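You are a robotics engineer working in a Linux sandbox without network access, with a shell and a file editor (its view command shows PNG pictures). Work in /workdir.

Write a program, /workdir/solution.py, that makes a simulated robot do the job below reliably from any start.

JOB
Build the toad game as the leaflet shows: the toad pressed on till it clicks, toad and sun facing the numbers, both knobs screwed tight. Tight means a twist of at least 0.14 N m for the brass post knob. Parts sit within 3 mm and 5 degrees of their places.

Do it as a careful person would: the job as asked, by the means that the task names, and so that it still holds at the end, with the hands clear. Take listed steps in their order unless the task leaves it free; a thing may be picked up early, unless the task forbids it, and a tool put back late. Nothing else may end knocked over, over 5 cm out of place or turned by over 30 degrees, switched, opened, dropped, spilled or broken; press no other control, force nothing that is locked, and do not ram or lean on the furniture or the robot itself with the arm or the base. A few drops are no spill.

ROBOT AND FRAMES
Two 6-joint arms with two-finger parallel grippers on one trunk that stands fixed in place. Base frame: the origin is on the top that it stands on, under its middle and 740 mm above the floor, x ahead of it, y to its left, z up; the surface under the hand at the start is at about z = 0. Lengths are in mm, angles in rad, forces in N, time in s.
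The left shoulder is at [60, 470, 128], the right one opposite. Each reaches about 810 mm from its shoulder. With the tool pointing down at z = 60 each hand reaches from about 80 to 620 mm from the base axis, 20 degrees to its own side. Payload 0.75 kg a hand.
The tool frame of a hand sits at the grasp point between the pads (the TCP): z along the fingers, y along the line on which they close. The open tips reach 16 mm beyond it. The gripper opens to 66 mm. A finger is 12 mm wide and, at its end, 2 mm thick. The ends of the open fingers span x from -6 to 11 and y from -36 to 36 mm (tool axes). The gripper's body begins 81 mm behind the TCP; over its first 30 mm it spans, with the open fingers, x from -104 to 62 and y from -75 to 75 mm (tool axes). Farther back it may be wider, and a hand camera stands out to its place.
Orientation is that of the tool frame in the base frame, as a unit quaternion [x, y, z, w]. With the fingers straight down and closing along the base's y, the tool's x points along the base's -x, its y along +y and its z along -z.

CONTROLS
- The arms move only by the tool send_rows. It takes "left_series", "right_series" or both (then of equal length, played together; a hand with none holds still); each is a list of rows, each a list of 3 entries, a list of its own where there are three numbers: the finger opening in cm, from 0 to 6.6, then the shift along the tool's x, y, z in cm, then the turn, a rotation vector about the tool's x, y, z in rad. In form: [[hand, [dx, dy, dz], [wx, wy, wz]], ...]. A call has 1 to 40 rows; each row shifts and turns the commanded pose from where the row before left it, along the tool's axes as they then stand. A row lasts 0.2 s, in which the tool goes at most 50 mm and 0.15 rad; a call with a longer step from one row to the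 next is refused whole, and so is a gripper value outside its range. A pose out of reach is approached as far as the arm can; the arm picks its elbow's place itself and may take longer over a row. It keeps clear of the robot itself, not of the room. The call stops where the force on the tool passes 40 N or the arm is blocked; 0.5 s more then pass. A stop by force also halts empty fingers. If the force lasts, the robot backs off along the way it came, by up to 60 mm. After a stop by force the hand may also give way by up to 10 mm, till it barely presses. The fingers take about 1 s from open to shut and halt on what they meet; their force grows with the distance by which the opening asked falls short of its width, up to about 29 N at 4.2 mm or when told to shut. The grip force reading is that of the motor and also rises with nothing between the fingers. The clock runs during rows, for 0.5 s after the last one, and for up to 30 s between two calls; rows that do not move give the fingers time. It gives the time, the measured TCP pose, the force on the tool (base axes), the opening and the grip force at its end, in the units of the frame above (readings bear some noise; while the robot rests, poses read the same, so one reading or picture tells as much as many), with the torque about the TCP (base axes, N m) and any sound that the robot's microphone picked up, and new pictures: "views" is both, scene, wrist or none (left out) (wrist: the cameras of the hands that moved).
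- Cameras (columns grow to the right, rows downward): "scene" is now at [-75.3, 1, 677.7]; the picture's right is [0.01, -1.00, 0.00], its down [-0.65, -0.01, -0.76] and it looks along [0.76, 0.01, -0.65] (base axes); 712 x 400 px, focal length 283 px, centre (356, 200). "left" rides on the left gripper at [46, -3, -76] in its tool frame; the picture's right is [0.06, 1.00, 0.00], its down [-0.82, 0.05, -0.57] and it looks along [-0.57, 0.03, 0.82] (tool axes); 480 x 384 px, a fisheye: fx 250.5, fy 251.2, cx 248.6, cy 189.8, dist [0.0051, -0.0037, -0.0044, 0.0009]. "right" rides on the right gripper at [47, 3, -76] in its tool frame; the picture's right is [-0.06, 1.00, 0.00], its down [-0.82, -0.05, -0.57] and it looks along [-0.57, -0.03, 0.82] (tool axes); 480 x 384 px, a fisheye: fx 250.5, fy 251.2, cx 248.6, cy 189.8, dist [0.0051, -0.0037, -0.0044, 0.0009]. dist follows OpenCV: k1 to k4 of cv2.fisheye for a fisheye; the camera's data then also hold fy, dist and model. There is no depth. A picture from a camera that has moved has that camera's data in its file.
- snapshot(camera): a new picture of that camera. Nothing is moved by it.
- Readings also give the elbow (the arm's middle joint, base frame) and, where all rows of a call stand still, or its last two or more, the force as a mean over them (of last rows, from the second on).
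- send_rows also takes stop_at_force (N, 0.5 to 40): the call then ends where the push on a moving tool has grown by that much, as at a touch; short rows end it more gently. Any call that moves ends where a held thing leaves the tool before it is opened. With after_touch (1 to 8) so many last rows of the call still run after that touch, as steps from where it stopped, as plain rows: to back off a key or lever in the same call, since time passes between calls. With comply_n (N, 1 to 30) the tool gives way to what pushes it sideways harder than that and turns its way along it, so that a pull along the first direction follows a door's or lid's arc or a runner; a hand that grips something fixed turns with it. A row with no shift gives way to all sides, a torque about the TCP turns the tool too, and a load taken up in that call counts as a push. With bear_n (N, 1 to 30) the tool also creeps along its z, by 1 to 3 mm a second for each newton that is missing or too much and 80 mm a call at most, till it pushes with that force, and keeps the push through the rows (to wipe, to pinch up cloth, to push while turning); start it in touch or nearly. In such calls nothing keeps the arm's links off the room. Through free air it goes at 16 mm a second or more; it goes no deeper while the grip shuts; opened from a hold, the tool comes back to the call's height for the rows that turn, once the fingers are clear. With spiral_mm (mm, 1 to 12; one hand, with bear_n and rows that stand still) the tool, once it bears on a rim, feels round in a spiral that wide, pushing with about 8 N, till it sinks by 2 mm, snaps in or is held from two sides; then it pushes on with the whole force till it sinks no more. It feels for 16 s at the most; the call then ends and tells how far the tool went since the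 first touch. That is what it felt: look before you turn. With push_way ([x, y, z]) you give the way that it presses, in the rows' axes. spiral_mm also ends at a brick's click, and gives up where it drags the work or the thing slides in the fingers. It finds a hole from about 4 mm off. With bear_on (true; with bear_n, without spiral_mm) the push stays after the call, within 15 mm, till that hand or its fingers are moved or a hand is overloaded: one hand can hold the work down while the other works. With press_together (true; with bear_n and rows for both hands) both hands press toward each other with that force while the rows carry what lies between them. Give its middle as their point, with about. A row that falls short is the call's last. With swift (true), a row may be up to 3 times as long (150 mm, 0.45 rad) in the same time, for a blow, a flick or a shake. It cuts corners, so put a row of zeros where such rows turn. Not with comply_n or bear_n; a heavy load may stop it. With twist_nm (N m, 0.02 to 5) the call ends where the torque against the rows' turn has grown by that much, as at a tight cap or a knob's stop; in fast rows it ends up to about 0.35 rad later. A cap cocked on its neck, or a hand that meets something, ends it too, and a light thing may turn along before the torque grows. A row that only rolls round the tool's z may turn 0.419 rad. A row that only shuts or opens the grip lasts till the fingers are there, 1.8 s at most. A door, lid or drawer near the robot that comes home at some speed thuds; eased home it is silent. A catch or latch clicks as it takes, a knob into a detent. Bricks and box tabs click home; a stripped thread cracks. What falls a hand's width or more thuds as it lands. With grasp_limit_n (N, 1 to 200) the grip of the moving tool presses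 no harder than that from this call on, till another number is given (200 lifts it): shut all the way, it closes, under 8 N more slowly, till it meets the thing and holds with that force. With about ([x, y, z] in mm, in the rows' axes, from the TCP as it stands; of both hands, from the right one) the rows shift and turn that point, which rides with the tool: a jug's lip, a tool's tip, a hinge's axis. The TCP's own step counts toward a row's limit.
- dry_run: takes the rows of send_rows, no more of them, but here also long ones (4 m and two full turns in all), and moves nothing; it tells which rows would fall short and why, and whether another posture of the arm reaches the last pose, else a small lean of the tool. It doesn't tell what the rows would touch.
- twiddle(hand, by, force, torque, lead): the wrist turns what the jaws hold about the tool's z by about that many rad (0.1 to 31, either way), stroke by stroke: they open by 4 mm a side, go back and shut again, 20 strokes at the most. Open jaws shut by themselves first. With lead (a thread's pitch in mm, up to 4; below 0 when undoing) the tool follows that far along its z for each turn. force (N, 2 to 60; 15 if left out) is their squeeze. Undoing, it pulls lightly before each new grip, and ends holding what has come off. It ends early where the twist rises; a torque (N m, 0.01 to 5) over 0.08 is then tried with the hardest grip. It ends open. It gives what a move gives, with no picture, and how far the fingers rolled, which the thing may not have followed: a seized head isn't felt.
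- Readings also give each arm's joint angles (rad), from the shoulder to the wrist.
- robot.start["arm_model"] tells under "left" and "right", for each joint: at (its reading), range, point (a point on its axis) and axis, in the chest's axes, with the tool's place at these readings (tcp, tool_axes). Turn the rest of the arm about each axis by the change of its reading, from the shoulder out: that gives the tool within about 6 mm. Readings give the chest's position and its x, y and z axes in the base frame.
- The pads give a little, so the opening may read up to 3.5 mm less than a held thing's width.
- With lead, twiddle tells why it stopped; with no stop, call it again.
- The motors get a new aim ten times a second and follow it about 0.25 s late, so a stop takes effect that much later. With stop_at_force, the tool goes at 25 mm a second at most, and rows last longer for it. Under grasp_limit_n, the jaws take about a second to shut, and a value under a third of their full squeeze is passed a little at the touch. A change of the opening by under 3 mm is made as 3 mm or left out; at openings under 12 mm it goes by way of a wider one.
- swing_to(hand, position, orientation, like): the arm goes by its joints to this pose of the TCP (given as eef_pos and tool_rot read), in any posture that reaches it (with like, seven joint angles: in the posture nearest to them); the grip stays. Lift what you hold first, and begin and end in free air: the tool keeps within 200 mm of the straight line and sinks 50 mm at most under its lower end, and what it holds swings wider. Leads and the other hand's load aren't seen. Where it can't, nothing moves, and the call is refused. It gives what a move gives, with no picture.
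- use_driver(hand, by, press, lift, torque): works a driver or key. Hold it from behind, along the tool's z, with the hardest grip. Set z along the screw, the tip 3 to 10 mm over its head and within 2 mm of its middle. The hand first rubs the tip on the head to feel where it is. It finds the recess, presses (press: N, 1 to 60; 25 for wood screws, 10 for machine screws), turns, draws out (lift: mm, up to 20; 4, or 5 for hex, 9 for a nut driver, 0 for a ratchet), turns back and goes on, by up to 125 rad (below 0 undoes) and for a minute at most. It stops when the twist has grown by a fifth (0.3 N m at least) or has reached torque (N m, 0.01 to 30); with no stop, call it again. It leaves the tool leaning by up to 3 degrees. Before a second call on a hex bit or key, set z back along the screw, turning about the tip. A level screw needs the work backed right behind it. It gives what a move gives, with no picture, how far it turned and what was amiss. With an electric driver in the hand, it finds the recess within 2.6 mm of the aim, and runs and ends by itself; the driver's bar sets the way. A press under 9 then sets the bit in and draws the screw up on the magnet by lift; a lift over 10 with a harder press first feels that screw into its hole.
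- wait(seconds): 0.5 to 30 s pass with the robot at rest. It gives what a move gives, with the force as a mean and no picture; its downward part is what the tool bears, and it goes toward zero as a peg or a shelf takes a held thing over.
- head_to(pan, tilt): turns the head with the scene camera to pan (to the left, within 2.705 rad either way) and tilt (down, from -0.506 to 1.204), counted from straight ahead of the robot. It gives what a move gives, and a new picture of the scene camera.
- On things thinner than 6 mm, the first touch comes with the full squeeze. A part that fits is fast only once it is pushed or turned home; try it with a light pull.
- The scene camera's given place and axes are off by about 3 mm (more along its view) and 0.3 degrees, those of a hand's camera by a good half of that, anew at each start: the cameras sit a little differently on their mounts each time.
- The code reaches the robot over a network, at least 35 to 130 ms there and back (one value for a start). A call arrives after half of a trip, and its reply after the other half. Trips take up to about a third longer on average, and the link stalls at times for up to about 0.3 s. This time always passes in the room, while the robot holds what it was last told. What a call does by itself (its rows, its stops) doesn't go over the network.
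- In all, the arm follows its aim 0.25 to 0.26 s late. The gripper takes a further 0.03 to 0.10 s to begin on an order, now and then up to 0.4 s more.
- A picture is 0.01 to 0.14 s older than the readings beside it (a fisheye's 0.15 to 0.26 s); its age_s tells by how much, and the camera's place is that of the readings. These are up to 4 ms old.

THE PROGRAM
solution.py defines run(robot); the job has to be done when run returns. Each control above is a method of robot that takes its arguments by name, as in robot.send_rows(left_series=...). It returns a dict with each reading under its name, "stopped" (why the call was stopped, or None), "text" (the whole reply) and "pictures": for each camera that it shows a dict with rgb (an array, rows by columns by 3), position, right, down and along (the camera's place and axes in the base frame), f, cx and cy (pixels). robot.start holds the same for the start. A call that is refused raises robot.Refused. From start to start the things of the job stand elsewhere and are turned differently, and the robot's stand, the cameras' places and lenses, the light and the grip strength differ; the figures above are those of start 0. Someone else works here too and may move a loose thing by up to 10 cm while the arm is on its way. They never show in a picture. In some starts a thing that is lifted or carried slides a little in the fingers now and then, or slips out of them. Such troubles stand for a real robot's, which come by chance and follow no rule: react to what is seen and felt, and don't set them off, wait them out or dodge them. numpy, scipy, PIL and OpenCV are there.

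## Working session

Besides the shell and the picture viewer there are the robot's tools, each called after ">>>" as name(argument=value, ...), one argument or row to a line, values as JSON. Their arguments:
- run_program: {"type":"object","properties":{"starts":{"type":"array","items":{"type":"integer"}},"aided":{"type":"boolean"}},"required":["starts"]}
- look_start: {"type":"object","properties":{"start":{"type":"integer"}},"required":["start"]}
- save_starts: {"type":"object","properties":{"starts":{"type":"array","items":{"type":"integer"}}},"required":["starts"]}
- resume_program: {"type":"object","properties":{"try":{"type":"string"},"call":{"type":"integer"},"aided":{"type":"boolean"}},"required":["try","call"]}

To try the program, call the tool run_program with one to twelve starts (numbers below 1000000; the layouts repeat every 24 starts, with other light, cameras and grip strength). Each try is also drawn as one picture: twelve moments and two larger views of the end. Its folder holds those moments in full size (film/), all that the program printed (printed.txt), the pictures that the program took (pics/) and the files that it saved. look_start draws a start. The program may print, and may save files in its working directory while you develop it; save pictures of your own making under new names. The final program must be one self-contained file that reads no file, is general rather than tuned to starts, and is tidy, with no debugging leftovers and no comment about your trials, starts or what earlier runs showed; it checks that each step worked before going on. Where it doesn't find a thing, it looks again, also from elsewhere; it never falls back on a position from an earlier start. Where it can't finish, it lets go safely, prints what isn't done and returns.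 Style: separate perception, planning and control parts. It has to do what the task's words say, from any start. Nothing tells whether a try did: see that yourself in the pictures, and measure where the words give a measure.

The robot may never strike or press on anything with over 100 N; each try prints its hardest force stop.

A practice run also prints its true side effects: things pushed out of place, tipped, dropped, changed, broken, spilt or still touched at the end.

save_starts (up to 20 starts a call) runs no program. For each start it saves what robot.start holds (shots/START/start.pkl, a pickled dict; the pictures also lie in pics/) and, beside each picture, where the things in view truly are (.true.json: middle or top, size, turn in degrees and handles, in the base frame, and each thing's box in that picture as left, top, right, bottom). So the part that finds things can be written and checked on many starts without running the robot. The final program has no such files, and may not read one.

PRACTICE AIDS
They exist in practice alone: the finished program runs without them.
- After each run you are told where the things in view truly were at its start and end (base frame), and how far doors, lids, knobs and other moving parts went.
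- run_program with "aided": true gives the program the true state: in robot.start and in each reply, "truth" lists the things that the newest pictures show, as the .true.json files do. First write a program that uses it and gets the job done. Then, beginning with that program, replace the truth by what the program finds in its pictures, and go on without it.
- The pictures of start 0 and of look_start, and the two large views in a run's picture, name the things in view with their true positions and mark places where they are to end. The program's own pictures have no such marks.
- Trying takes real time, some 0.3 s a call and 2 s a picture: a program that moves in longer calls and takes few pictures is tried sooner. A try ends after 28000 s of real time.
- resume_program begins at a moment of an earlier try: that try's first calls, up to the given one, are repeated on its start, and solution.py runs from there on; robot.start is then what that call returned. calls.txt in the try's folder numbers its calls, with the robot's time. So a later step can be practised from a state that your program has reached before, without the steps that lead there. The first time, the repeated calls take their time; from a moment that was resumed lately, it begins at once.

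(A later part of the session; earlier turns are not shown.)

```bash
cd /workdir; cat src/h_station.py src/j_job.py
```

```text
# =============================================================================
# CONTROL: the arms and cameras
# =============================================================================
class Arm:
    """One arm: its readings, what is believed of its true pose, and what it holds.

    The true pose follows from the read joint angles, their constant errors, and a drift that holds
    near the posture in which it was last seen. Postures are true joint angles.
    """
    # In rad: for each 100 mm of the hand's lever about a joint, and the least friction.
    SAG, DRAG, FRICTION = 1e-3 * np.array([(0, 4.1, 2.0, 9.0, 4.0, 0), (0, 2.6, 2.0, 0, 0, 0), (2.6, 4.0, 3.0, 2.0, 2.2, 2.5)])
    DRIFT_MM, DRIFT_DEG, DRIFT_REACH, DRIFT_SHARED = 2.0, 0.5, 350.0, 45.0

    def __init__(self, side, start):
        self.side = side
        self.linkage = Linkage(np.add(start["chest position"], start["arm_model"][side]["point"][1]))
        self.errors = [Link(np.eye(4)) for _ in JOINT_AXES]
        self.picture, self.commanded, self.adrift = Picture(start["pictures"][side]), self.reported(start), True
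        self.nominal_mount = inv(self.commanded) @ self.picture.reported
        self.mount, self.drift = Link(self.nominal_mount), Link(np.eye(4))
        self.bias, self.ways = np.zeros(6), np.zeros(6)
        self.read, self.drift_origin, self.anchor = np.zeros(6), np.zeros(6), (np.zeros(6), np.eye(4))
        self.asked, self.load, self.tare, self._blinds = OPEN, None, np.eye(4), {}
        self.note(start)
        self.sight_fingers()

    def sight_fingers(self):
        """Finds the camera's true place on the hand from the fingers' edges in its picture."""
        fingers = Item(Shape(finger_solids(self.opening), 1.5), [])
        matches = fit([(View(self.picture, [self.mount], [fingers]), fingers)], {self.mount: (2.5, 0.2)}, (11, 8, 5.6, *COARSE_FIT))
        self.mount.set(self.mount.T if support(matches) > 0.55 else self.nominal_mount)

    def reported(self, reply):
        return pose(Rotation.from_quat(reply[self.side + "_tool_rot"]).as_matrix(), reply[self.side + "_eef_pos"])

    def note(self, reply):
        self.opening, self.force = reply[self.side + "_grip_width"], np.array(reply[self.side + "_force"])
        self.reading = self.reported(reply)
        self.twist = -self.reading[:3, 2] @ reply[self.side + "_ft_torque"]
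        self.note_pose(self.reading @ self.tare)

    def note_picture(self, picture):
        """The camera's place is given more finely than the tool's, so later readings are counted from it."""
        self.tare = inv(self.reading) @ picture.reported @ inv(self.nominal_mount)
        self.note_pose(self.reading @ self.tare)

    def note_pose(self, T):
        read = self.linkage.joints(T, limited=False)
        if joint_distance(read, self.read) < 0.15:
            return
        drift, self.read = self.drift_at(read + self.offsets), read
        if joint_distance(self.posture, self.drift_origin) > self.DRIFT_SHARED:
            self.drift, self.drift_origin = Link(drift), self.posture
        joints = [Link(length @ turn(axis, angle)) for length, axis, angle in zip(self.linkage.lengths, JOINT_AXES, self.linkage.signs * read)]
        self.chain = [*itertools.chain(*zip(joints, self.errors)), Link(shift(z=HAND)), self.drift]

    @property
    def offsets(self):
        return self.linkage.signs * [rotvec(link.T) @ axis for link, axis in zip(self.errors, JOINT_AXES)]

    @property
    def posture(self):
        return self.read + self.offsets

    @property
    def T(self):
        return chain_pose(self.chain)

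    def _kept(self, posture):
        return math.exp(-(joint_distance(posture, self.anchor[0]) / self.DRIFT_REACH) ** 2)

    def drift_at(self, posture):
        if self.drift.covariance.any():
            self.anchor = (self.posture, self.drift.T)
        return blend(np.eye(4), self.anchor[1], self._kept(posture))

    @property
    def free(self):
        doubt = math.sqrt(1 - 0.85 * self._kept(self.posture) ** 2) if not self.drift.covariance.any() else 1.0
        return {self.drift: (self.DRIFT_MM * doubt, self.DRIFT_DEG * doubt)}

    def posture_for(self, T):
        """The posture that brings the tool truly to a pose."""
        rough = self.linkage.joints(T, limited=False)
        return self.linkage.joints(T @ inv(self.drift_at(rough)), limited=False)

    def figure(self, without=()):
        opening = max(self.opening, self.asked)
        if self.load is None or self.load in without:
            return Figure(self.linkage, opening)
        return Figure(self.linkage, opening, self.load.shape, self.load.in_hand)

    def items(self):
        hand = hand_shape(2 * round(self.opening / 2))
        return [Item(UPPER_ARM_SHAPE, self.chain[:4]), Item(FOREARM_SHAPE, self.chain[:6]), Item(hand, self.chain)]

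    def blind(self):
        """Where the fingers stand in the picture of the hand's camera."""
        key = round(self.opening)
        if key not in self._blinds:
            fingers = Item(Shape(finger_solids(key), 8.0), [])
            depth = View(self.picture, [self.mount]).depth_map([fingers], step=2)
            self._blinds[key] = cv2.dilate(np.isfinite(depth).astype(np.uint8), np.ones((9, 9), np.uint8))
        return self._blinds[key]

    def lags(self, postures):
        """How far gravity draws each joint beyond its command, and how far friction holds it back."""
        frames = self.linkage.frames(postures)
        hand = frames[5][..., :3, 3] + 70 * frames[5][..., :3, 2]
        levers = self.linkage.signs * np.stack([np.sum(np.cross(EZ, hand - T[..., :3, 3]) * (T[..., :3, :3] @ axis), axis=-1)
                                                for T, axis in zip(frames, JOINT_AXES)], axis=-1) / 100
        return self.SAG * levers + self.bias, np.maximum(self.DRAG * np.abs(levers), self.FRICTION)

    @property
    def slack(self):
        """The joint angles to command so that the arm stays where it is without strain."""
        return self.read - self.lags(self.read)[0]

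    def commands(self, postures):
        """The poses to command so that the joints, which lag by their friction, pass through these postures."""
        lag = self.read - self.linkage.joints(self.commanded, limited=False)
        rest, self.ways, course = self.read, np.zeros(6), []
        for goal, sag, friction in zip(postures - self.offsets, *self.lags(postures)):
            moving = np.abs(goal - rest) * JOINT_WEIGHT > 0.15
            self.ways = np.where(moving, np.sign(goal - rest), self.ways)
            lag = np.where(moving, sag - self.ways * friction, lag)
            rest = np.where(moving, goal, rest)
            course.append(rest - lag)
        return self.linkage.tool(np.array(course))

    def learn(self, goal):
        """Corrects the joints' lags by how far a free move has missed its goal."""
        self.bias = self.bias + 0.25 * np.clip(self.posture - goal, -0.007, 0.007) * np.abs(self.ways)


def eased(effort):
    """The shares of a move that are done after each row, for a move that would take so many rows at full pace."""
    count = max(1, math.floor(effort))
    while True:
        k = np.arange(count)
        speeds = np.minimum(1, np.minimum(k + 1, count - k) / 3)
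        if speeds.sum() >= effort:
            return np.cumsum(speeds) / speeds.sum()
        count += 1


class Station:
    """The robot: it plays motions and takes views."""
    MM_PER_RAD, CALM_S = 290.0, 0.5

    def __init__(self, robot, scene):
        self.robot, self.scene = robot, scene
        self.arms = [Arm(side, robot.start) for side in ("left", "right")]
        self.head, self.whites, self.swaying, self.sounds = Link(np.eye(4)), {}, False, ""

    def order(self, control, **arguments):
        """Calls a control of the robot and notes its readings."""
        try:
            reply = getattr(self.robot, control)(**arguments)
        except self.robot.Refused as refusal:
            raise Trouble(f"the robot refused {control}: {refusal}") from None
        self.swaying = True
        self.sounds += "".join(line for line in reply["text"].splitlines() if line.startswith("heard"))
        for arm in self.arms:
            arm.note(reply)
        return reply

    def check_loads(self):
        """Notices when the fingers have lost what they held."""
        for arm in self.arms:
            thing = arm.load
            if thing is not None and thing.held and thing.carrier.arm is arm and arm.opening < 0.4 * thing.carrier.width:
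                self.scene.forget(thing)
                arm.load = None
                raise Trouble(f"the {thing.kind} slipped out of the {arm.side} hand")

    def look(self, arm=None):
        """A view through a hand's camera, or through the scene camera."""
        camera = "scene" if arm is None else arm.side
        if self.swaying or any(other.load for other in self.arms):
            self.order("wait", seconds=self.CALM_S)
            self.swaying = False
            self.check_loads()
        picture = Picture(self.robot.snapshot(camera=camera)["pictures"][camera])
        if arm is not None:
            arm.note_picture(picture)
        items = [thing.as_now() for thing in self.scene.things]
        items += [item for other in self.arms if other is not arm for item in other.items()]
        if arm is None:
            view = View(picture, [Link(picture.reported), Link(self.head.T)], items)
            view.free = {view.chain[1]: (1.0, 0.1)}
        else:
            view = View(picture, arm.chain + [arm.mount], items, arm.blind(), arm.free)
        picture.white = self.whites.get(camera, picture.white)
        self.scene.balance(view)
        self.whites[camera] = picture.white
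        return view

    def play(self, courses, **options):
        """Commands the arms through poses, one a row if they are near enough; returns why they stopped short, if they did."""
        def steps(arm, poses):
            return np.round([step_between(A, B) for A, B in zip([arm.commanded, *poses], poses)], 9)

        def rows_needed(step):
            return int(max(norm(step[:3]) / 49, norm(step[3:]) / (0.147 if step[:5].any() else 0.415))) + 1

        counts = np.max([[rows_needed(step) for step in steps(arm, course)] for arm, course in courses.items()], axis=0)
        series = {arm: steps(arm, [blend(A, B, (k + 1) / count) for A, B, count in zip([arm.commanded, *course], course, counts)
                                   for k in range(count)]) for arm, course in courses.items()}
        for first in range(0, counts.sum(), 40):
            rows = {arm.side + "_series": [[arm.asked / 10, (step[:3] / 10).tolist(), step[3:].tolist()] for step in rows[first:first + 40]]
                    for arm, rows in series.items()}
            reply = self.order("send_rows", **rows, **options)
            if reply["stopped"]:
                break
        for arm, course in courses.items():
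            arm.commanded, arm.adrift = (arm.reported(reply), True) if reply["stopped"] else (course[-1], arm.adrift)
        self.check_loads()
        return reply["stopped"]

    def roll(self, arm, angle, pace, **options):
        """Turns a hand about its own axis, at a pace in rad a row; returns why it stopped short, if it did."""
        angles = np.linspace(0, angle, math.ceil(abs(angle) / pace) + 1)[1:]
        return self.play({arm: arm.commanded @ turn(EZ, angles)}, **options)

    def recentre(self, arm):
        """Makes the commanded pose known again; the hand has to be in free air."""
        goal = arm.slack
        T = arm.linkage.tool(goal)
        arm.adrift = False
        self.order("swing_to", hand=arm.side, position=T[:3, 3].tolist(), like=np.insert(goal, 2, 0).tolist(),
                   orientation=Rotation.from_matrix(T[:3, :3]).as_quat().tolist())
        arm.commanded = T

    def follow(self, paths, pace=32.0, free=True, **options):
        """Moves the arms along closely spaced postures, at a pace in mm a row; returns why they stopped short."""
        efforts = []
        for arm, path in paths.items():
            tools = arm.linkage.tool(path)
            angles = Rotation.from_matrix((inv(tools[:-1]) @ tools[1:])[:, :3, :3]).magnitude()
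            efforts += [np.linalg.norm(np.diff(tools[:, :3, 3], axis=0), axis=1), angles * self.MM_PER_RAD]
        marks = np.r_[0, np.cumsum(np.max(efforts, axis=0) + 1e-6)] / pace
        times = eased(marks[-1]) * marks[-1]
        courses = {arm: arm.commands(np.array([np.interp(times, marks, joint) for joint in path.T]).T) for arm, path in paths.items()}
        stopped = self.play(courses, **options)
        for arm, path in paths.items() if free and not stopped else ():
            arm.learn(path[-1])
        return stopped

    def line(self, arm, T):
        """Postures along which the tool goes straight from where it is to a pose."""
        distance, angle = gap_between(arm.T, T)
        start, goal = arm.linkage.tool(arm.posture), arm.linkage.tool(arm.posture_for(T))
        shares = np.linspace(0, 1, 2 + int(max(distance, angle * self.MM_PER_RAD) / 5))
        return arm.linkage.joints(np.array([blend(start, goal, share) for share in shares]), limited=False)

    def settle(self, arm, T, point=PAD, tolerance=0.5, tries=4):
        """Brings the tool straight to a pose, and corrects till a point of it is there; returns by how much it misses."""
        for attempt in range(tries + 1):
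            miss = max(norm(apply(arm.T, point) - apply(T, point)), 60 * gap_between(arm.T, T)[1])
            if miss < tolerance or attempt == tries:
                return miss
            if self.follow({arm: self.line(arm, T)}, pace=16.0):
                raise Trouble(f"the {arm.side} hand met something")

    def relax(self, arm):
        """Takes the strain off a hand that presses on something, without moving it."""
        if arm.adrift:
            self.recentre(arm)
        else:
            self.play({arm: [arm.linkage.tool(arm.slack)]})

    def bear(self, arm, force, rows=10, **options):
        """Pushes straight down with a force."""
        self.play({arm: [arm.commanded] * rows}, bear_n=force, push_way=(-arm.T[2, :3]).tolist(), **options)
        arm.adrift = True

    def set_fingers(self, arms, opening):
        for arm in arms:
            arm.asked = opening
        self.play({arm: [arm.commanded] for arm in arms})
# =============================================================================
# THE JOB
# =============================================================================
class Job:
    """The leaflet's steps in their order, each tried again when something goes wrong."""
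    ATTEMPTS = 8

    def __init__(self, station, planner):
        self.scene, self.station, self.planner = station.scene, station, planner
        self.scout, self.hauler, self.fitter, self.fastener = (skills(station, planner) for skills in (Scout, Hauler, Fitter, Fastener))
        self.parts, self.site, self.unfastened = [], None, None
        self.open_places = {step.kind: list(step.places) for step in STEPS}

    def persist(self, action, *arguments):
        """Tries an action till it works; after each trouble the hands are taken clear first."""
        for attempt in range(self.ATTEMPTS):
            try:
                for arm in sorted(self.station.arms, key=lambda arm: arm.load is not None) if attempt else ():
                    self.fitter.withdraw(arm)
                return action(*arguments)
            except Trouble as trouble:
                print(f"Trouble: {trouble}.")
        raise Trouble("there were too many troubles with one step")

    def survey(self):
        self.parts = self.scout.survey()
        self.site = self.planner.work_site()

    def set_cabinet(self):
        self.scout.check_table()
        self.hauler.place_cabinet(self.site)

    def choose(self, step):
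        """The part and the place of a step that are easiest to bring together now."""
        def cost(pair):
            spot = Spot(base, base.T @ pair[1])
            return 0.0 if spot.seats(pair[0]) else Router(self.planner, pair[0], spot.T, step.lips[0]).cost()

        loose = [part for part in self.parts if part.kind == step.kind and not part.link.pinned]
        for part in loose:
            if part not in self.scene.things:
                self.scout.find_again(part)
        base = self.scene.one(step.base)
        pairs = list(itertools.product([part for part in loose if part.held] or loose, self.open_places[step.kind]))
        return min(pairs, key=cost) if len(pairs) > 1 else pairs[0]

    def put_in(self, step):
        """Puts one more part of a step into its place, unless it has dropped in there, and lets go of it."""
        distance, angle = gap_between(self.scene.one("cabinet").T, self.site)
        if (distance > 25 or angle > 10 * DEG) and self.open_places["sun board"] and not any(arm.load for arm in self.station.arms):
            self.hauler.place_cabinet(self.site)
        part, place = self.choose(step)
        base, self.station.sounds = self.scene.one(step.base), ""
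        spot = Spot(base, base.T @ place)
        if part.held or not spot.seats(part):
            spot = self.fitter.fetch(part, step, place)
            self.fitter.insert(part, spot, step.lips)
            if step.kind == "knob":
                self.fastener.start_knob(part, spot)
            else:
                self.fitter.let_go(part.carrier.arm, spot)
        if step.kind == "knob":
            self.fastener.thread(part, spot, spot.misses(part)[0, 2])
        else:
            self.fitter.check_seat(part, spot)
        self.unfastened = part, spot, place

    def build_in(self, step):
        """Builds in one more part of a step; a part that is in its place already only has to be made fast."""
        self.scout.check_table()
        if self.unfastened is None or self.unfastened[0] not in self.scene.things:
            self.unfastened = None
            self.put_in(step)
        part, spot, place = self.unfastened
        if step.kind == "toad":
            self.fastener.press_toad(part)
        elif step.kind == "knob":
            self.fastener.screw(part, spot)
        self.open_places[step.kind] = [other for other in self.open_places[step.kind] if other is not place]
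        self.unfastened = None

    def ferry(self, knob):
        """Takes a knob over the bare deck to the left arm's side, for later the boards stand in the way."""
        self.scout.check_table()
        if knob not in self.scene.things:
            self.scout.find_again(knob)
        self.fitter.fetch(knob, STEPS[-1], STEPS[-1].places[0], bearer=self.station.arms[0])
        self.fitter.rest(knob, self.planner.free_spot(knob.carrier.arm))

    def take_step(self, step):
        if step.kind == "toad":
            knobs, shoulder = [part for part in self.parts if part.kind == "knob"], self.station.arms[1].linkage.shoulder
            self.persist(self.ferry, max(knobs, key=lambda knob: norm(knob.middle - shoulder)))
        while self.open_places[step.kind]:
            self.persist(self.build_in, step)

    def build(self):
        self.persist(self.survey)
        self.persist(self.set_cabinet)
        for step in STEPS:
            self.take_step(step)

    def clear_hands(self):
        """Sets down what is held, and takes both arms aside."""
        for arm in self.station.arms:
            self.fitter.withdraw(arm)
            if arm.load is not None:
                self.fitter.rest(arm.load, self.planner.free_spot(arm))
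        for arm in self.station.arms:
            self.fitter.park(arm)


def run(robot):
    station = Station(robot, Scene())
    job = Job(station, Planner(station.scene, station.arms))
    for action in (job.build, functools.partial(job.persist, job.clear_hands)):
        try:
            action()
        except Trouble as trouble:
            print(f"Stopped: {trouble}.")
    undone = [f"{len(places)} x {kind}" for kind, places in job.open_places.items() if places]
    print("Not done: " + ", ".join(undone) + "." if undone else "The toad game is built.")
```

```bash
cd /workdir; cat src/f_planner.py
```

```text
def edge_information(view, item):
    """What a view would tell of an item's pose: 6 x 6, for shifts and for turns times its radius."""
    index, extent = view.edges(item)
    shape = item.shape
    sight = shape.point[index] - apply(inv(item.T), view.T[:3, 3])
    across = unit(np.cross(shape.direction[index], sight))
    rows = np.c_[across, np.cross(shape.point[index] - shape.centre, across) / shape.radius]
    rows *= view.picture.focal[0] / np.linalg.norm(sight, axis=1)[:, None]
    return rows.T @ (rows * extent[:, None]) / 10


POST_OPENING, POST_RISE, BACK_OFF, LIFT = 44.0, 55.0, 50.0, 25.0
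# How far a hand that holds a thing otherwise than planned may seem to reach into what it sets it on.
GRAZE = 2.5


def glide(A, B, swing=None, spacing=12.0):
    """Upright poses from A to B; the yaw changes by `swing`, or else the short way."""
    swing = wrap(yaw_of(B) - yaw_of(A)) if swing is None else swing
    count = math.ceil(max(norm(B[:2, 3] - A[:2, 3]), 170 * abs(swing)) / spacing) + 1
    poses = turn(EZ, yaw_of(A) + np.linspace(0, swing, count))
    poses[:, :2, 3] = np.linspace(A[:2, 3], B[:2, 3], count)
    return poses


def leading(flags):
    """How many of the flags along the last axis are true before the first false one."""
    return np.cumprod(flags, axis=-1).sum(-1)


class Planner:
    """Chooses postures, paths and grasps for the arms among the things of the scene."""
    GAZE, PULL_COST = 17 * DEG, 3.0

    def __init__(self, scene, arms):
        self.scene, self.arms, self.random = scene, arms, np.random.default_rng(0)

    def other(self, arm):
        return self.arms[arm is self.arms[0]]

    def obstacles(self, arm=None, without=(), later=()):
        """What stands on the table; with an arm, also the other arm and its load, now and in later postures."""
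        placed = [(thing.shape, thing.T) for thing in self.scene.things if not thing.held and thing not in without]
        if arm is None:
            return Obstacles(placed)
        other = self.other(arm)
        figure = other.figure(without)
        return Obstacles(placed, np.vstack([np.c_[figure.centres(q), figure.radii] for q in (other.posture, *later)]))

    def path(self, arm, goal):
        figure, obstacles = arm.figure(), self.obstacles(arm)
        return plan_path(figure, obstacles, arm.posture, goal) if obstacles.clearance(figure, goal)[0] > -2 else None

    def rise(self, arm):
        """By how much a hand has to go straight up for what it holds to be clear."""
        heights, obstacles = span(LIFT, 85, 5), self.obstacles()
        load = apply(arm.load.T, shape_balls(arm.load.shape)[:, :3])
        gaps = obstacles.gaps(load + heights[:, None, None] * EZ, 0.0).min(1)
        return heights[np.argmax(np.minimum(gaps, 7))]

    def roll_room(self, arm, thing, opening):
        """How far a hand that is round a thing can turn back, and on, about its own axis."""
        angles = span(0, 5.6, 0.1)[:, None] * [-1, 1]
        postures = np.tile(arm.posture_for(moved(arm.T, 12 * EZ)), (angles.size, 1))
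        postures[:, 5] += arm.linkage.signs[5] * angles.T.ravel()
        free = self.obstacles(arm, [thing]).clearance(Figure(arm.linkage, opening), postures) > 6
        return 0.1 * np.maximum(leading((free & (np.abs(postures[:, 5]) < 2.65)).reshape(2, -1)[:, 1:]), 1)

    def has_room(self, arm, T):
        """Whether an arm gets to a pose without touching anything but with its load."""
        posture = arm.posture_for(T)
        within = np.all((posture > JOINT_LOW - 0.05) & (posture < JOINT_HIGH + 0.05))
        return within and self.obstacles().clearance(Figure(arm.linkage, arm.opening), posture)[0] > -2 * GRAZE

    def gazes(self, arm, target, distances, lowest_deg, later=()):
        """Postures, clear of everything, in which the hand's camera has a point in the open part of its picture."""
        cameras = combos(pose(position=target), turns(EZ, 24), turns(EY, 13, 90 + lowest_deg, 180), turns(EZ, 30),
                         slide(-EZ, distances), turn(EX, -self.GAZE))
        postures = arm.linkage.joints(cameras @ inv(arm.mount.T))
        postures = postures[np.isfinite(postures).all(1) & (np.abs(postures[:, 3]) < 1.5)]
        postures = postures[self.random.permutation(len(postures))[:500]]
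        return postures[self.obstacles(arm, later=later).clearance(arm.figure(), postures) > 22]

    def viewpoint(self, arm, things, distances, lowest_deg, unlike=(), known=0.0, tries=30):
        """The posture from which the arm's camera tells most of some things, with a bonus for differing from others."""
        postures = self.gazes(arm, np.mean([thing.middle for thing in things], axis=0), distances, lowest_deg)
        if not len(postures):
            return None
        costs = joint_distance(postures, arm.posture) / 500
        if len(unlike):
            costs = -np.min([np.linalg.norm(postures - q, axis=1) for q in unlike], axis=0) * 3
        order = np.argsort(costs[:4 * tries])[:tries]
        items = self.scene.things + self.other(arm).items()

        def gain(posture):
            view = View(arm.picture, [Link(arm.linkage.tool(posture)), arm.mount], items, arm.blind())
            return np.mean([np.linalg.slogdet(np.eye(6) + known + edge_information(view, thing))[1] for thing in things]) / 2

        return postures[max(order, key=lambda k: gain(postures[k]) - costs[k])]

    def watch_post(self, arm, thing, target, views, later=()):
        """The posture, on another side of a point than earlier views, from which the arm's camera adds most to them about a thing."""
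        near = 85 + thing.shape.radius * 0.7
        choices = (self.gazes(arm, target, near + np.add(extra, (0, 30, 70)), 15, later) for extra in (0, 90, 180))
        postures = next((choice for choice in choices if len(choice) > 3), None)
        if postures is None:
            return None
        sides = unit(apply(arm.linkage.tool(postures), [arm.mount.T[:3, 3]])[:, 0] - target)
        likeness = np.max([sides @ unit(view.T[:3, 3] - target) for view in views], axis=0)
        postures = postures[likeness <= max(math.cos(30 * DEG), np.sort(likeness)[:8].max())]
        postures = postures[np.argsort(joint_distance(postures[:150], arm.posture))[:50]]
        known = sum(edge_information(view, thing) for view in views)
        items = self.scene.things + self.other(arm).items()

        def gain(posture):
            view = View(arm.picture, [Link(arm.linkage.tool(posture)), arm.mount], items, arm.blind())
            blur = np.trace(np.linalg.inv(np.eye(6) + known + edge_information(view, thing)))
            return -math.log(blur) - joint_distance(posture, arm.posture) / 700

        return max(postures, key=gain)

    def outlook(self, arm, points):
        """The posture from which the arm's camera sees most of many points of the ground."""
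        postures = self.gazes(arm, points.mean(0), (210, 260, 310), 50)[:24]
        items = self.scene.things + self.other(arm).items()

        def seen(posture):
            view = View(arm.picture, [Link(arm.linkage.tool(posture)), arm.mount], items, arm.blind())
            return np.mean(view.shows_well(points)) - joint_distance(posture, arm.posture) / 8000

        return max(postures, key=seen, default=None)

    def press_post(self, toad):
        """The arm, and the tool's pose on the toad, with which the fingertips best press on its back."""
        tools = pinches(shift(z=44), (90, 270), (-30, -20, 20, 30)) @ shift(z=-7)
        tools, obstacles, options = tools[tools[:, 1, 2] < 0], self.obstacles(without=[toad]), []
        for arm in self.arms:
            postures = arm.linkage.joints(np.array([toad.T @ shift(z=height) @ tools for height in (0, 35)]))
            usable = np.isfinite(postures).all(axis=(0, 2)) & (obstacles.clearance(Figure(arm.linkage, 24), postures[0]) > 4)
            costs = strain(postures).max(0) + joint_distance(postures[0], arm.posture) / 200
            options += [(cost, arm, tool) for cost, tool in zip(costs[usable], tools[usable])]
        if not options:
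            raise Trouble("no hand gets at the toad's back")
        return min(options, key=lambda option: option[0])[1:]

    def free_spot(self, arm):
        """A near spot of the bare table, with room all round, on which an arm can set its load down."""
        shape, obstacles = arm.load.shape, self.obstacles(arm)
        laid = shape.laid(pose(arm.load.T[:3, :3])[None])[0]
        poses = combos(grid_poses(*TABLE, 25), flat(0, 0, yaw_of(laid)) if tilt_of(laid) < 10 * DEG else laid)
        postures = arm.linkage.joints(moved(poses, 12 * EZ) @ inv(arm.load.in_hand))
        room = obstacles.gaps(apply(poses, shape_balls(shape)[:, :3]), 0.0, table=-np.inf).min(1)
        merits = room + 5 * np.minimum(obstacles.clearance(arm.figure(), postures), 11) - joint_distance(postures, arm.posture) / 100 - strain(postures)
        return Spot(None, poses[np.argmax(np.nan_to_num(merits, nan=-np.inf))])

    def work_site(self):
        """Where the arms reach all of the cabinet: between the trays, its back to the robot, as near as there is room."""
        y = np.mean([tray.T[1, 3] for tray in self.scene.all("board tray", "deck tray")])
        poses = np.array([flat(x, y, math.pi / 2) for x in span(430, 470, 5)])
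        return poses[np.argmax(np.r_[self.crowding(poses[:-1]) <= 12, True])]

    def crowding(self, poses):
        """For poses of the cabinet: how far it would push into the trays, and three times that for other things."""
        worst = np.zeros(len(poses))
        for thing in self.scene.things:
            if thing.kind != "cabinet" and thing.carrier is None:
                tray = thing.kind in FURNITURE
                points = apply(thing.T, shape_balls(thing.shape)[:, :3] if thing.kind in SMALL else thing.shape.point[::3])
                points = points[(points[:, 2] < STUD_Z) & (np.abs(points[:, 1] - poses[0, 1, 3]) < 300)]
                if len(points):
                    inside = np.min(SHAPES["cabinet"].high[:2] - np.abs(apply(inv(poses), points)[..., :2]), axis=2).max(1)
                    worst += np.maximum(inside + 2, 0) if tray else 3 * np.maximum(inside + 8, 0)
        return worst

    def cabinet_tracks(self, goal):
        """Tracks along which the cabinet may slide to a goal: to a spot with room, round there, and on; by their cost."""
        start, options = self.scene.one("cabinet").T, []
        short = wrap(yaw_of(goal) - yaw_of(start))
        swings = (short, short - math.copysign(2 * math.pi, short))[:1 + (abs(short) > 140 * DEG)]
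        for swing, spot in itertools.product(swings, [start, goal, *grid_poses((0, 120), (-45, 45), 15) @ goal]):
            first, last = (flat(*spot[:2, 3], yaw_of(T)) for T in (start, goal))
            track = np.vstack([glide(start, first), glide(first, last, swing)[1:], glide(last, goal)[1:]])
            options.append((self.crowding(track[::2]).max() + 0.25 * len(track) + 0.03 * spot[0, 3], track))
        return sorted(options, key=lambda option: option[0])

    def post_grips(self, track):
        """Grips on two posts, one for each arm, with which the cabinet can go farthest along a track; and how far."""
        cabinet, choices = self.scene.one("cabinet"), []
        grips = pinches([shift(*post, POST_Z - 20) for post in POSTS], (0, 90, 180, 270), (0, 20, -20, 35, -35))
        carried = [thing for thing in self.scene.things if cabinet.link in thing.chain]
        others, own = self.obstacles(without=carried), Obstacles([(thing.shape, track[0] @ inv(cabinet.T) @ thing.T) for thing in carried])
        for arm in self.arms:
            figure, tools = Figure(arm.linkage, POST_OPENING), track[None] @ grips[:, None]
            postures, above = (arm.linkage.joints(moved(tools, height * EZ)) for height in (0, POST_RISE))
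            steady = np.abs(np.diff(postures, axis=1, prepend=postures[:, :1])).max(2) < 0.35
            steady[:, 0] &= np.minimum(own.clearance(figure, postures[:, 0]), own.clearance(figure, above[:, 0])) > 3
            counts = leading(steady & np.isfinite(above).all(2))
            counts = [leading(others.clearance(figure, q[:count]) > 6) for q, count in zip(postures, counts)]
            choices.append([(count, grip, figure.centres(q[:count]), figure.radii) for count, grip, q in zip(counts, grips, postures) if count > 1])
        best, most = (0, None), 0
        pairs = sorted(itertools.product(*choices), key=lambda pair: -min(pair[0][0], pair[1][0]))
        for (count_a, grip_a, balls_a, radii), (count_b, grip_b, balls_b, _) in pairs:
            lean = 0.5 * (grip_a[2, 2] + grip_b[2, 2] + 2) / (1 - math.cos(20 * DEG))
            if min(count_a, count_b) - lean > most and norm(grip_a[:2, 3] - grip_b[:2, 3]) > 100:
                count = leading([np.min(cdist(a, b) - radii - radii[:, None]) > 12 for a, b in zip(balls_a, balls_b)])
                if count - lean > most:
                    best, most = (count, (grip_a, grip_b)), count - lean
        return best

    def pulls_along(self, track):
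        """The pulls, each a stretch and its grips, that take the cabinet along a track; None if it would get stuck."""
        count, grips = self.post_grips(track)
        if count == len(track):
            return [(track, grips)]
        later = self.pulls_along(track[count - 1:]) if count > 3 else None
        return later and [(track[:count], grips), *later]

    def next_pull(self, goal):
        """The first pull on the cabinet's best way to a goal."""
        best, least = None, math.inf
        for cost, track in self.cabinet_tracks(goal):
            if cost + self.PULL_COST * (best is not None and len(best) - 1) > least:
                break
            pulls = self.pulls_along(track)
            if pulls and cost + self.PULL_COST * len(pulls) < least:
                best, least = pulls, cost + self.PULL_COST * len(pulls)
        if best is None:
            raise Trouble("there is no way to slide the cabinet to its place")
        return best[0]
```

```bash
cd /workdir; cat src/g_routes.py src/e_kinematics.py
```

```text
Grasp = collections.namedtuple("Grasp", "pose width gape cost")
Hold = collections.namedtuple("Hold", "arm grasp cost")
Route = collections.namedtuple("Route", "cost hold way target taker", defaults=[None])


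def pinches(places, yaws_deg, tilts_deg):
    """Tool poses that pinch from above at places: the line of closing is y turned by a yaw, and the hand leans about it."""
    return combos(places, turn(EZ, np.multiply(yaws_deg, DEG)), turn(EY, math.pi + np.multiply(tilts_deg, DEG)), shift(*-PAD))


def board_pinches(shape):
    """Pinches on a board's faces, along its upper and lower edge, and across it for when it lies flat."""
    yaws = (0, 180)[:3 - len(shape.symmetries)]
    reach = shape.high[0] - 17
    for x in np.linspace(-reach, reach, 9):
        top = 200 - shape.hit(np.array([x, 0, 200.0]), -EZ[None])[0]
        yield pinches(shift(x, 0, top - 12), yaws, span(-75, 75, 15)), 6.0, 20.0, abs(x) / 80
        yield pinches(shift(x, 0, 12), yaws, span(90, 270, 30)), 6.0, 20.0, abs(x) / 80 + 1
        if top < 56 and abs(x) < 1 or top < 41:
            for face in SIGNS:
                lying = shift(x, 4.5 * face, top / 2) @ turn(EX, -face * math.pi / 2)
                yield pinches(lying, yaws, (0, 20, -20)), top, 16.0, abs(x) / 40 + 2


def part_pinches(kind):
    """Families of pinches on a thing: poses, width, spare opening, cost."""
    if kind == "deck":
        for z, cost in ((17.2, 0), (19, 1.5)):
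            yield pinches(shift(0, 30, z), (0, 180), span(-30, 30, 7.5)), 14.0, 18.0, cost
    elif kind == "toad":
        for z, cost in ((11.5, 0), (14, 0.3)):
            for skew in (0, 12, -12, 24, -24):
                yield pinches(shift(z=z), (90 + skew, 270 + skew), span(-40, 40, 10)), 45.2, 20.0, cost + abs(skew) / 8
    elif kind == "wheel":
        for z, roll, cost in ((11, 0, 0), (13, 0, 0.5), (15, 0, 1.5), (14, 12, 2.5), (14, -12, 2.5)):
            yield pinches(shift(z=z) @ turn(EX, roll * DEG), 0, span(-40, 40, 10)), 21.6, 18.0, cost
        yield pinches(shift(z=WHEEL_HUB_Z) @ turn(EX, math.pi / 4) @ shift(z=11), (0, 180), span(-20, 20, 10)), 2.8, 13.0, 2
    elif kind == "knob":
        for z, spare, cost in ((9.5, 16, 0), (11.5, 16, 0.5), (13.5, 9, 3), (15, 9, 6)):
            yield pinches(shift(z=z), 0, span(-50, 50, 10)) @ shift(PAD[0]), 25.4, spare, cost
        yield pinches(shift(z=5), 0, span(60, 300, 30)), 25.4, 16.0, 2
        yield pinches(shift(z=9.3) @ turn(EX, math.pi / 2), (0, 180), (0, 30, -30)), 18.7, 16.0, 3
    elif kind == "bridge":
        yield pinches(shift(z=33), 0, span(-50, 50, 10)), 11.8, 18.0, 0
        for roll in (15, -15, 28, -28, 40, -40):
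            yield pinches(shift(z=33) @ turn(EX, roll * DEG), 0, span(-30, 30, 15)), 12.0, 18.0, (roll / 15) ** 2
        for side, back in itertools.product(SIGNS, (2.5, 5.5)):
            foot = shift(26 * side, 0, 6.4)
            yield combos(foot, turns(EY, 20), pinches(shift(z=back), 0, 0)), 14.7, 16.0, 1.5 + back / 5
            yield combos(foot, turns(EZ, 45, -45, 45), turns(EX, 15, -150, 150), pinches(shift(z=back), 90, 0)), 14.7, 14.0, 1.5 + back / 5
    else:
        yield from board_pinches(SHAPES[kind])


@functools.cache
def grasps_of(kind):
    """The ways to take a thing, but for its symmetries, in which the open hand gets to it untouched."""
    grasps, shape = [], SHAPES[kind]
    for poses, width, spare, cost in part_pinches(kind):
        gape = min(width + spare, OPEN)
        balls = np.vstack([BODY_BALLS, finger_balls(width + (8 if kind == "toad" else 3))])
        for T in poses:
            if min(np.min(shape.depth(apply(T @ shift(z=-back), balls[:, :3])) - balls[:, 3]) for back in (0, 10, 20)) > -0.5:
                grasps.append(Grasp(T, width, gape, cost))
    return grasps


def strain(postures):
    """How awkward postures are: near the joints' ends, or stretched out."""
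    room = np.minimum(postures - JOINT_LOW, JOINT_HIGH - postures)
    return np.sum(np.exp(-room / 0.12), axis=-1) + 3 * np.exp(-room[..., 2] / 0.25)


def awkwardness(kind, grasp):
    """How ill a grasp suits the fitting of an upright thing."""
    lever, lean = norm(apply(grasp.pose, PAD)[:2]), math.acos(np.clip(-grasp.pose[2, 2], -1, 1))
    if kind == "knob":
        return 0.0 if lean < 7 * DEG and norm(apply(grasp.pose, PAD * EZ)[:2]) < 3 else math.inf
    return lever / 12 * (kind != "deck") + (lean / (25 * DEG)) ** 2


def hindrance(kind, grasp):
    """How ill a grasp suits a further leg; it is worst if a small thing cannot be set down with it."""
    tips = finger_balls(grasp.gape)
    grounded = np.min(apply(grasp.pose, tips[:, :3])[:, 2] - tips[:, 3]) < 0.6 or grasp.pose[2, 2] > -0.4
    return 4 * (1 + grasp.pose[2, 2]) + 12 * (grounded and kind in SMALL)


class Router:
    """Finds the cheapest way of a thing to its goal: in one hand, by way of a resting place, or from hand to hand."""
    REST_COST, HANDOVER_COST, DETOUR_COST = 7.0, 7.0, 14.0

    def __init__(self, planner, thing, goal, depth):
        self.planner, self.thing, self.goal, self.depth = planner, thing, goal, depth
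        self.arms, self.obstacles = planner.arms, planner.obstacles(without=[thing])
        self.grasps = list(grasps_of(thing.kind))
        if thing.held:
            width = thing.carrier.width
            self.grasps.append(Grasp(inv(thing.in_hand), width, min(width + 14, OPEN), 0.0))
        self.poses = np.array([grasp.pose for grasp in self.grasps])
        self.symmetries = np.array(thing.shape.symmetries)
        self.takes = np.array([grasp.cost for grasp in self.grasps])
        self.retakes = np.where(np.arange(len(self.grasps)) < len(grasps_of(thing.kind)), self.takes, np.inf)

    def holds(self, T, rise, checked=True):
        """For the thing at a pose, by arm and grasp: what it costs to be there, and which symmetry does best."""
        tools = combos(T, self.symmetries, self.poses)
        gapes = np.tile([grasp.gape for grasp in self.grasps], len(self.symmetries))
        margins = np.tile(np.where(self.retakes < np.inf, 1.0, -GRAZE), len(self.symmetries))
        costs = np.full((2, len(tools)), np.inf)
        down = np.flatnonzero(tools[:, 2, 2] < -0.4)
        stages = np.array([tools[down], tools[down] @ shift(z=-BACK_OFF), moved(tools[down], rise * EZ)])
        for arm, cost in zip(self.arms, costs):
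            postures = arm.linkage.joints(stages)
            sound = np.abs(postures - postures[0]).max(axis=(0, 2)) < 0.8
            cost[down[sound]] = strain(postures[:, sound]).max(0) + 2 * (1 + tools[down[sound], 2, 2])
            for gape in set(gapes[down[sound]]) if checked else ():
                figure, mine = Figure(arm.linkage, gape), sound & (gapes[down] == gape)
                gaps = self.obstacles.gaps(figure.centres(postures[0, mine]), figure.radii)
                tips = figure.radii < 2.6
                gap = np.minimum(gaps[:, tips].min(1) + 0.5, gaps[:, ~tips].min(1))
                free = gap > margins[down[mine]]
                gap[free] = np.minimum(gap[free], self.obstacles.clearance(figure, postures[1, mine][free]) - 2)
                cost[down[mine]] += np.where(gap > margins[down[mine]], 5 * np.exp(-gap.clip(0) / 2.5), np.inf)
        costs = costs.reshape(2, len(self.symmetries), -1)
        return costs.min(1), costs.argmin(1)

    def hold(self, a, g, symmetry=0, cost=0.0):
        grasp = self.grasps[g]
        return Hold(self.arms[a], grasp._replace(pose=self.symmetries[symmetry] @ grasp.pose), cost)

    def rests(self):
        """Upright poses on flat ground with room all round."""
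        shape, xs, ys, cell, poses = self.thing.shape, (290, 660), (-400, 400), 2.5, []
        if self.thing.kind not in SMALL:
            return []
        grid = grid_poses(xs, ys, cell)[:, :3, 3]
        grid[:, 2] = self.planner.scene.ground(grid)[0]
        heights = self.obstacles.floor(grid).reshape(len(span(*xs, cell)), -1)
        level = (ndimage.morphological_gradient(heights, 2) < 1) & (np.abs(heights - grid[:, 2].reshape(heights.shape)) < 1)
        distances = cell * ndimage.distance_transform_edt(np.pad(level, 1))[1:-1, 1:-1]
        for yaw in np.eye(4)[None] if self.thing.kind == "knob" else turns(EZ, 45, 0, 359 / min(len(shape.symmetries), 2)):
            outline = np.unique(np.round(apply(yaw, shape_balls(shape)[:, :3])[:, :2] / cell).astype(int), axis=0)
            room = np.min([np.roll(distances, -offset, (0, 1)) for offset in outline], axis=0).ravel()
            spots = grid[room > 4][np.argsort((np.abs(grid[:, 1]) + grid[:, 0] - 4 * np.minimum(room, 14))[room > 4])]
            while len(spots):
                poses.append(moved(yaw, spots[0]))
                spots = spots[np.linalg.norm(spots - spots[0], axis=1) > 10 + 0.12 * abs(spots[0, 1]) + 24 * (spots[0, 2] < 30)]
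        return poses

    def by_rest(self, starts, ends):
        """By arm and grasp: the cost of going on by way of a resting place, and that place."""
        def onward(T, checked):
            costs, symmetries = self.holds(T, LIFT, checked)
            return costs + self.REST_COST + np.min(costs + self.retakes + ends), symmetries

        best, places = np.full(ends.shape, np.inf), np.zeros((*ends.shape, 4, 4))
        hopes = [(np.min(starts + onward(T, False)[0]), T) for T in self.rests()]
        for hope, T in sorted(hopes, key=lambda pair: pair[0])[:60]:
            if hope >= np.min(starts + best):
                break
            costs, symmetries = onward(T, True)
            better = costs < best
            best[better], places[better] = costs[better], T @ self.symmetries[symmetries[better]]
        return best, places

    def apart(self, giver, taker):
        """Whether two hands can hold the thing together, and each can back off."""
        def balls(grasp):
            hand = np.vstack([BODY_BALLS, finger_balls(grasp.gape), finger_balls(grasp.width)])
            return apply(grasp.pose, hand[:, :3]), hand[:, 3], grasp.pose[:3, 2]

        (a, radii, way_a), (b, _, way_b) = balls(giver), balls(taker)
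        needed = (radii + np.minimum(radii, 7))[:, None] + radii + np.minimum(radii, 7)
        return all(np.all(cdist(a - back_a * way_a, b - back_b * way_b) > needed) for back_a, back_b in ((0, 0), (25, 0), (0, 25)))

    def meeting(self, giver, taker):
        """The cost and the pose at which the thing best passes from one hold to the other."""
        spins = np.array([pose(R) for R in Rotation.random(500, random_state=0).as_matrix()])
        spots = [shift(x, y, z) for x in (390, 470) for y in (-90, 0, 90) for z in (200, 270)]
        poses = combos(spots, np.vstack([turns(EZ, 10), spins]), shift(*-self.thing.shape.centre))
        costs, postures, figures = np.zeros(len(poses)), [], []
        for hold in (giver, taker):
            tools = poses @ hold.grasp.pose
            q = hold.arm.linkage.joints(np.array([tools, tools @ shift(z=-BACK_OFF)]))
            sound = np.abs(q[0] - q[1]).max(1) < 0.6
            costs += np.where(sound, strain(q).max(0) + 1.5 * (1 + tools[:, 2, 2]) + 0.4 * np.abs(q[0, :, 3]), np.inf)
            postures.append(q)
            figures.append(Figure(hold.arm.linkage, hold.grasp.gape, self.thing.shape, inv(hold.grasp.pose)))
        costs += poses[:, 2, 3] / 200
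        for k in np.argsort(costs)[:40]:
            if costs[k] < np.inf and all(self.obstacles.clearance(figure, q[:, k]).min() > 25 for figure, q in zip(figures, postures)):
                a, b = (figure.centres(q[0, k])[:len(UPPER_BALLS) + len(FOREARM_BALLS)] for figure, q in zip(figures, postures))
                if cdist(a, b).min() > 110:
                    return costs[k] / 2, poses[k]
        return np.inf, None

    def by_handover(self, starts, symmetries, ends):
        pairs = [(starts[a, i] + ends[1 - a, j], a, i, j) for a in (0, 1)
                 for i in np.flatnonzero(starts[a] < np.inf) for j in np.flatnonzero(ends[1 - a] < np.inf)]
        best, tried = Route(np.inf, None, None, None), 0
        for cost, a, i, j in sorted(pairs)[:6000]:
            if cost + self.HANDOVER_COST + 2 > best.cost or tried > 30:
                break
            giver = self.hold(a, i, symmetries[a, i])
            for taker in (self.hold(1 - a, j, k) for k in range(0, len(self.symmetries), len(self.symmetries) // 9 + 1)):
                if self.apart(giver.grasp, taker.grasp):
                    tried += 1
                    extra, T = self.meeting(giver, taker)
                    if cost + self.HANDOVER_COST + extra < best.cost:
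                        best = Route(cost + self.HANDOVER_COST + extra, giver, "hand over", T, taker)
        return best

    def route(self, last_way=None):
        """The hold to begin with and what to do with it next: fit the thing, rest it or hand it over."""
        thing = self.thing
        if thing.held:
            starts, symmetries = np.full((2, len(self.grasps)), np.inf), np.zeros((2, len(self.grasps)), int)
            starts[self.arms.index(thing.carrier.arm), -1] = 0
        else:
            starts, symmetries = self.holds(thing.T, LIFT)
            starts += self.takes
        ends, turned = self.holds(self.goal, self.depth + 15)
        ends += [awkwardness(thing.kind, grasp) for grasp in self.grasps]

        def cheapest(way, costs, targets):
            a, g = np.unravel_index(np.argmin(starts + costs), costs.shape)
            return Route(starts[a, g] + costs[a, g], self.hold(a, g, symmetries[a, g]), way, targets[a, g])

        routes = [cheapest("fit", ends, self.goal @ self.symmetries[turned])]
        if routes[0].cost > starts.min() + ends.min() + self.REST_COST:
            onward = self.DETOUR_COST + np.array([hindrance(thing.kind, grasp) for grasp in self.grasps])
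            detours = np.minimum(ends, onward + np.minimum(ends.min(1, keepdims=True), self.DETOUR_COST))
            routes.append(cheapest("rest", *self.by_rest(starts, detours)))
            again = np.minimum(ends, detours + 2 * self.DETOUR_COST * (last_way == "hand over"))
            routes.append(self.by_handover(starts, symmetries, again + self.retakes))
        best = min(routes, key=lambda route: route.cost)
        if best.cost == np.inf:
            raise Trouble(f"there is no way to bring the {thing.kind} to its place")
        return best

    def cost(self):
        try:
            return self.route().cost
        except Trouble:
            return math.inf
# =============================================================================
# PLANNING: kinematics, clearance and paths
# =============================================================================
def balls_along(start, end, radius):
    count = math.ceil(norm(np.subtract(end, start)) / (1.1 * radius)) + 1
    return [(*centre, radius) for centre in np.linspace(start, end, count)]


UPPER_BALLS = np.array(balls_along((0, 0, 70), (0, 0, 260), 25) + balls_along((10, 0, 295), UPPER_ARM, 38))
FOREARM_BALLS = np.array(balls_along((0, 0, 30), (0, 0, 60), 38) + balls_along((0, 0, 90), (0, 0, 180), 25)
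                         + balls_along((0, 0, 210), (0, 0, 300), 38))
BODY_BALLS = np.array(balls_along((0, 0, -170), (0, 0, -130), 38) + balls_along((3, -52, -97), (3, 52, -97), 29)
                      + [(-78, 0, -126, 34), (-48, 0, -126, 22), (50, 0, -79, 17), (32, 0, -82, 13)])
FINGER_BALLS = np.array([(x, 0.1 * (14 - z) + radius, z, radius) for z, xs, radius in (
    (14, (-2.5, 1.2, 4.8, 8.5), 1.8), (10, (-3.5, 0.7, 4.8, 9), 2.0), (5, (-3.5, 0.7, 4.8, 9), 2.5), (-1, (-4.5, 2.2, 9), 3.4),
    (-8, (-5.5, 2, 9.5), 4.4), (-16, (-7.5, 1.2, 10), 5.6), (-26, (-9.5, 0.5, 10.5), 7.0), (-38, (-12, 0, 12), 8.7),
    (-52, (-15, 1, 17), 10.5), (-68, (-9, 9), 11.5)) for x in xs])


def finger_balls(opening):
    return np.vstack([(FINGER_BALLS + (0, opening / 2, 0, 0)) * (1, side, 1, 1) for side in SIGNS])


@functools.cache
def shape_balls(shape):
    """Points of a shape's skin and edges, far enough apart to be few."""
    points = np.vstack([shape.corners, shape.point, shape.skin])
    _, first = np.unique(np.round(points / max(7.0, shape.radius / 7)), axis=0, return_index=True)
    return np.c_[points[first], np.zeros(len(first))]


class Figure:
    """An arm as balls: links and body with a safety margin, fingers at an opening, and what they hold."""
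    LINK_MARGIN, BODY_MARGIN = 8.0, 3.0

    def __init__(self, linkage, opening, load=None, grip=None):
        self.linkage = linkage
        hand = [BODY_BALLS + (0, 0, 0, self.BODY_MARGIN), finger_balls(opening)]
        if load is not None:
            balls = shape_balls(load)
            hand.append(np.c_[apply(grip, balls[:, :3]), balls[:, 3]])
        margin = (0, 0, 0, self.LINK_MARGIN)
        self.groups = {1: UPPER_BALLS + margin, 2: FOREARM_BALLS + margin, 6: np.vstack(hand)}
        self.radii = np.concatenate([balls[:, 3] for balls in self.groups.values()])

    def centres(self, q):
        frames = self.linkage.frames(q)
        return np.concatenate([apply(frames[k], balls[:, :3]) for k, balls in self.groups.items()], axis=-2)


class Obstacles:
    """The table, shapes at poses as their boxes, and balls."""
    FAR = 40.0

    def __init__(self, placed, balls=None):
        self.groups = [(inv(T), shape, inv(shape.box_poses)) for shape, T in placed]
        self.balls = balls

    def gaps(self, centres, radii, table=0.0):
        """The free space round each ball, told up to FAR; the table is taken to be at a height."""
        points, radii = centres.reshape(-1, 3), np.broadcast_to(radii, centres.shape[:-1]).ravel()
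        gaps = np.minimum(points[:, 2] - table - radii, self.FAR)
        for back, shape, box_backs in self.groups:
            local = apply(back, points)
            outside = np.maximum(np.maximum(shape.low - local, local - shape.high), 0)
            near = np.flatnonzero(np.linalg.norm(outside, axis=1) - radii < gaps)
            if len(near):
                beyond = np.abs(apply(box_backs, local[near])) - shape.box_halves[:, None]
                distance = np.linalg.norm(np.maximum(beyond, 0), axis=2) + np.minimum(beyond.max(2), 0)
                gaps[near] = np.minimum(gaps[near], distance.min(0) - radii[near])
        if self.balls is not None:
            gaps = np.minimum(gaps, (cdist(points, self.balls[:, :3]) - self.balls[:, 3]).min(1) - radii)
        return gaps.reshape(centres.shape[:-1])

    def floor(self, points):
        """The height of the highest surface over or under each point."""
        heights = np.zeros(len(points))
        for back, shape, _ in self.groups:
            tops, down = apply(back, np.c_[points[:, :2], np.full(len(points), 400.0)]), -back[None, :3, 2]
            for solid in shape.solids:
                near = np.flatnonzero(np.linalg.norm(np.cross(tops - solid.centre, down), axis=1) < solid.radius)
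                enter, leave = solid.crossing(tops[near], down)
                local, met = tops[near] + enter[:, None] * down, enter < leave
                for x, y, radius, _, _ in shape.holes:
                    met &= np.hypot(local[:, 0] - x, local[:, 1] - y) > radius
                heights[near[met]] = np.maximum(heights[near[met]], 400 - enter[met])
        return heights

    def clearance(self, figure, qs):
        """The least free space round the figure in each posture; -inf for one that is nan or has the wrist over the shoulder."""
        qs = np.atleast_2d(qs)
        least = np.full(len(qs), -np.inf)
        valid = np.flatnonzero(np.isfinite(qs).all(1) & (Linkage.outreach(qs) > 70))
        for k in range(0, len(valid), 64):
            batch = valid[k:k + 64]
            least[batch] = self.gaps(figure.centres(qs[batch]), figure.radii).min(1)
        return least


def joint_distance(a, b):
    """About how far the arm's farthest point travels between two postures."""
    return np.linalg.norm((a - b) * JOINT_WEIGHT, axis=-1)


def joint_line(a, b, spacing=10.0):
    return np.linspace(a, b, math.ceil(joint_distance(a, b) / spacing) + 2)


def plan_path(figure, obstacles, start, goal, margin=16.0, rounds=400):
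    """Postures from start to goal between which straight joint moves are free; None if none are found.

    The margin fades in from what the two ends have themselves.
    """
    at_start, at_goal = np.minimum(obstacles.clearance(figure, np.array([start, goal])) - 1.0, margin)

    def free(a, b):
        line = joint_line(a, b)
        needed = np.minimum(margin, np.minimum(at_start + 0.12 * joint_distance(line, start), at_goal + 0.12 * joint_distance(line, goal)))
        return all(np.all(obstacles.clearance(figure, line[k::step]) >= needed[k::step]) for k, step in ((2, 4), (0, 4), (1, 2)))

    def raised(q):
        postures = figure.linkage.joints(np.array([moved(figure.linkage.tool(q), h * EZ) for h in (40, 80, 130)]))
        return [p for p in (*postures, q - (0, 0.12, 0, 0, 0, 0), q - (0, 0.3, 0, 0, 0, 0)) if np.isfinite(p).all()]

    if free(start, goal):
        return [start, goal]
    random = np.random.default_rng(0)
    trees = [[[start]], [[goal]]]
    seeds = [q for pair in itertools.zip_longest(raised(start), raised(goal)) for q in pair if q is not None]
    for k in range(rounds):
        spread = np.array([0.3, 0.25, 0.3, 0.4, 0.3, 0.5]) * (1 + k / 100)
        sample = start + random.random() * (goal - start) + spread * random.normal(size=6) - (0, 0.25, 0, 0, 0, 0)
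        sample = seeds[k] if k < len(seeds) else np.clip(sample, JOINT_LOW, JOINT_HIGH)
        if obstacles.clearance(figure, sample)[0] < min(margin, max(at_start, at_goal)):
            continue
        branches = []
        for tree in trees:
            nearest = sorted(tree, key=lambda branch: joint_distance(branch[-1], sample))[:2]
            branches.append(next((branch + [sample] for branch in nearest if free(branch[-1], sample)), None))
            tree += [branches[-1]] if branches[-1] else []
        if all(branches):
            path, k = branches[0] + branches[1][-2::-1], 0
            while k < len(path) - 2:
                if free(path[k], path[k + 2]):
                    del path[k + 1]
                else:
                    k += 1
            return path
    return None
```

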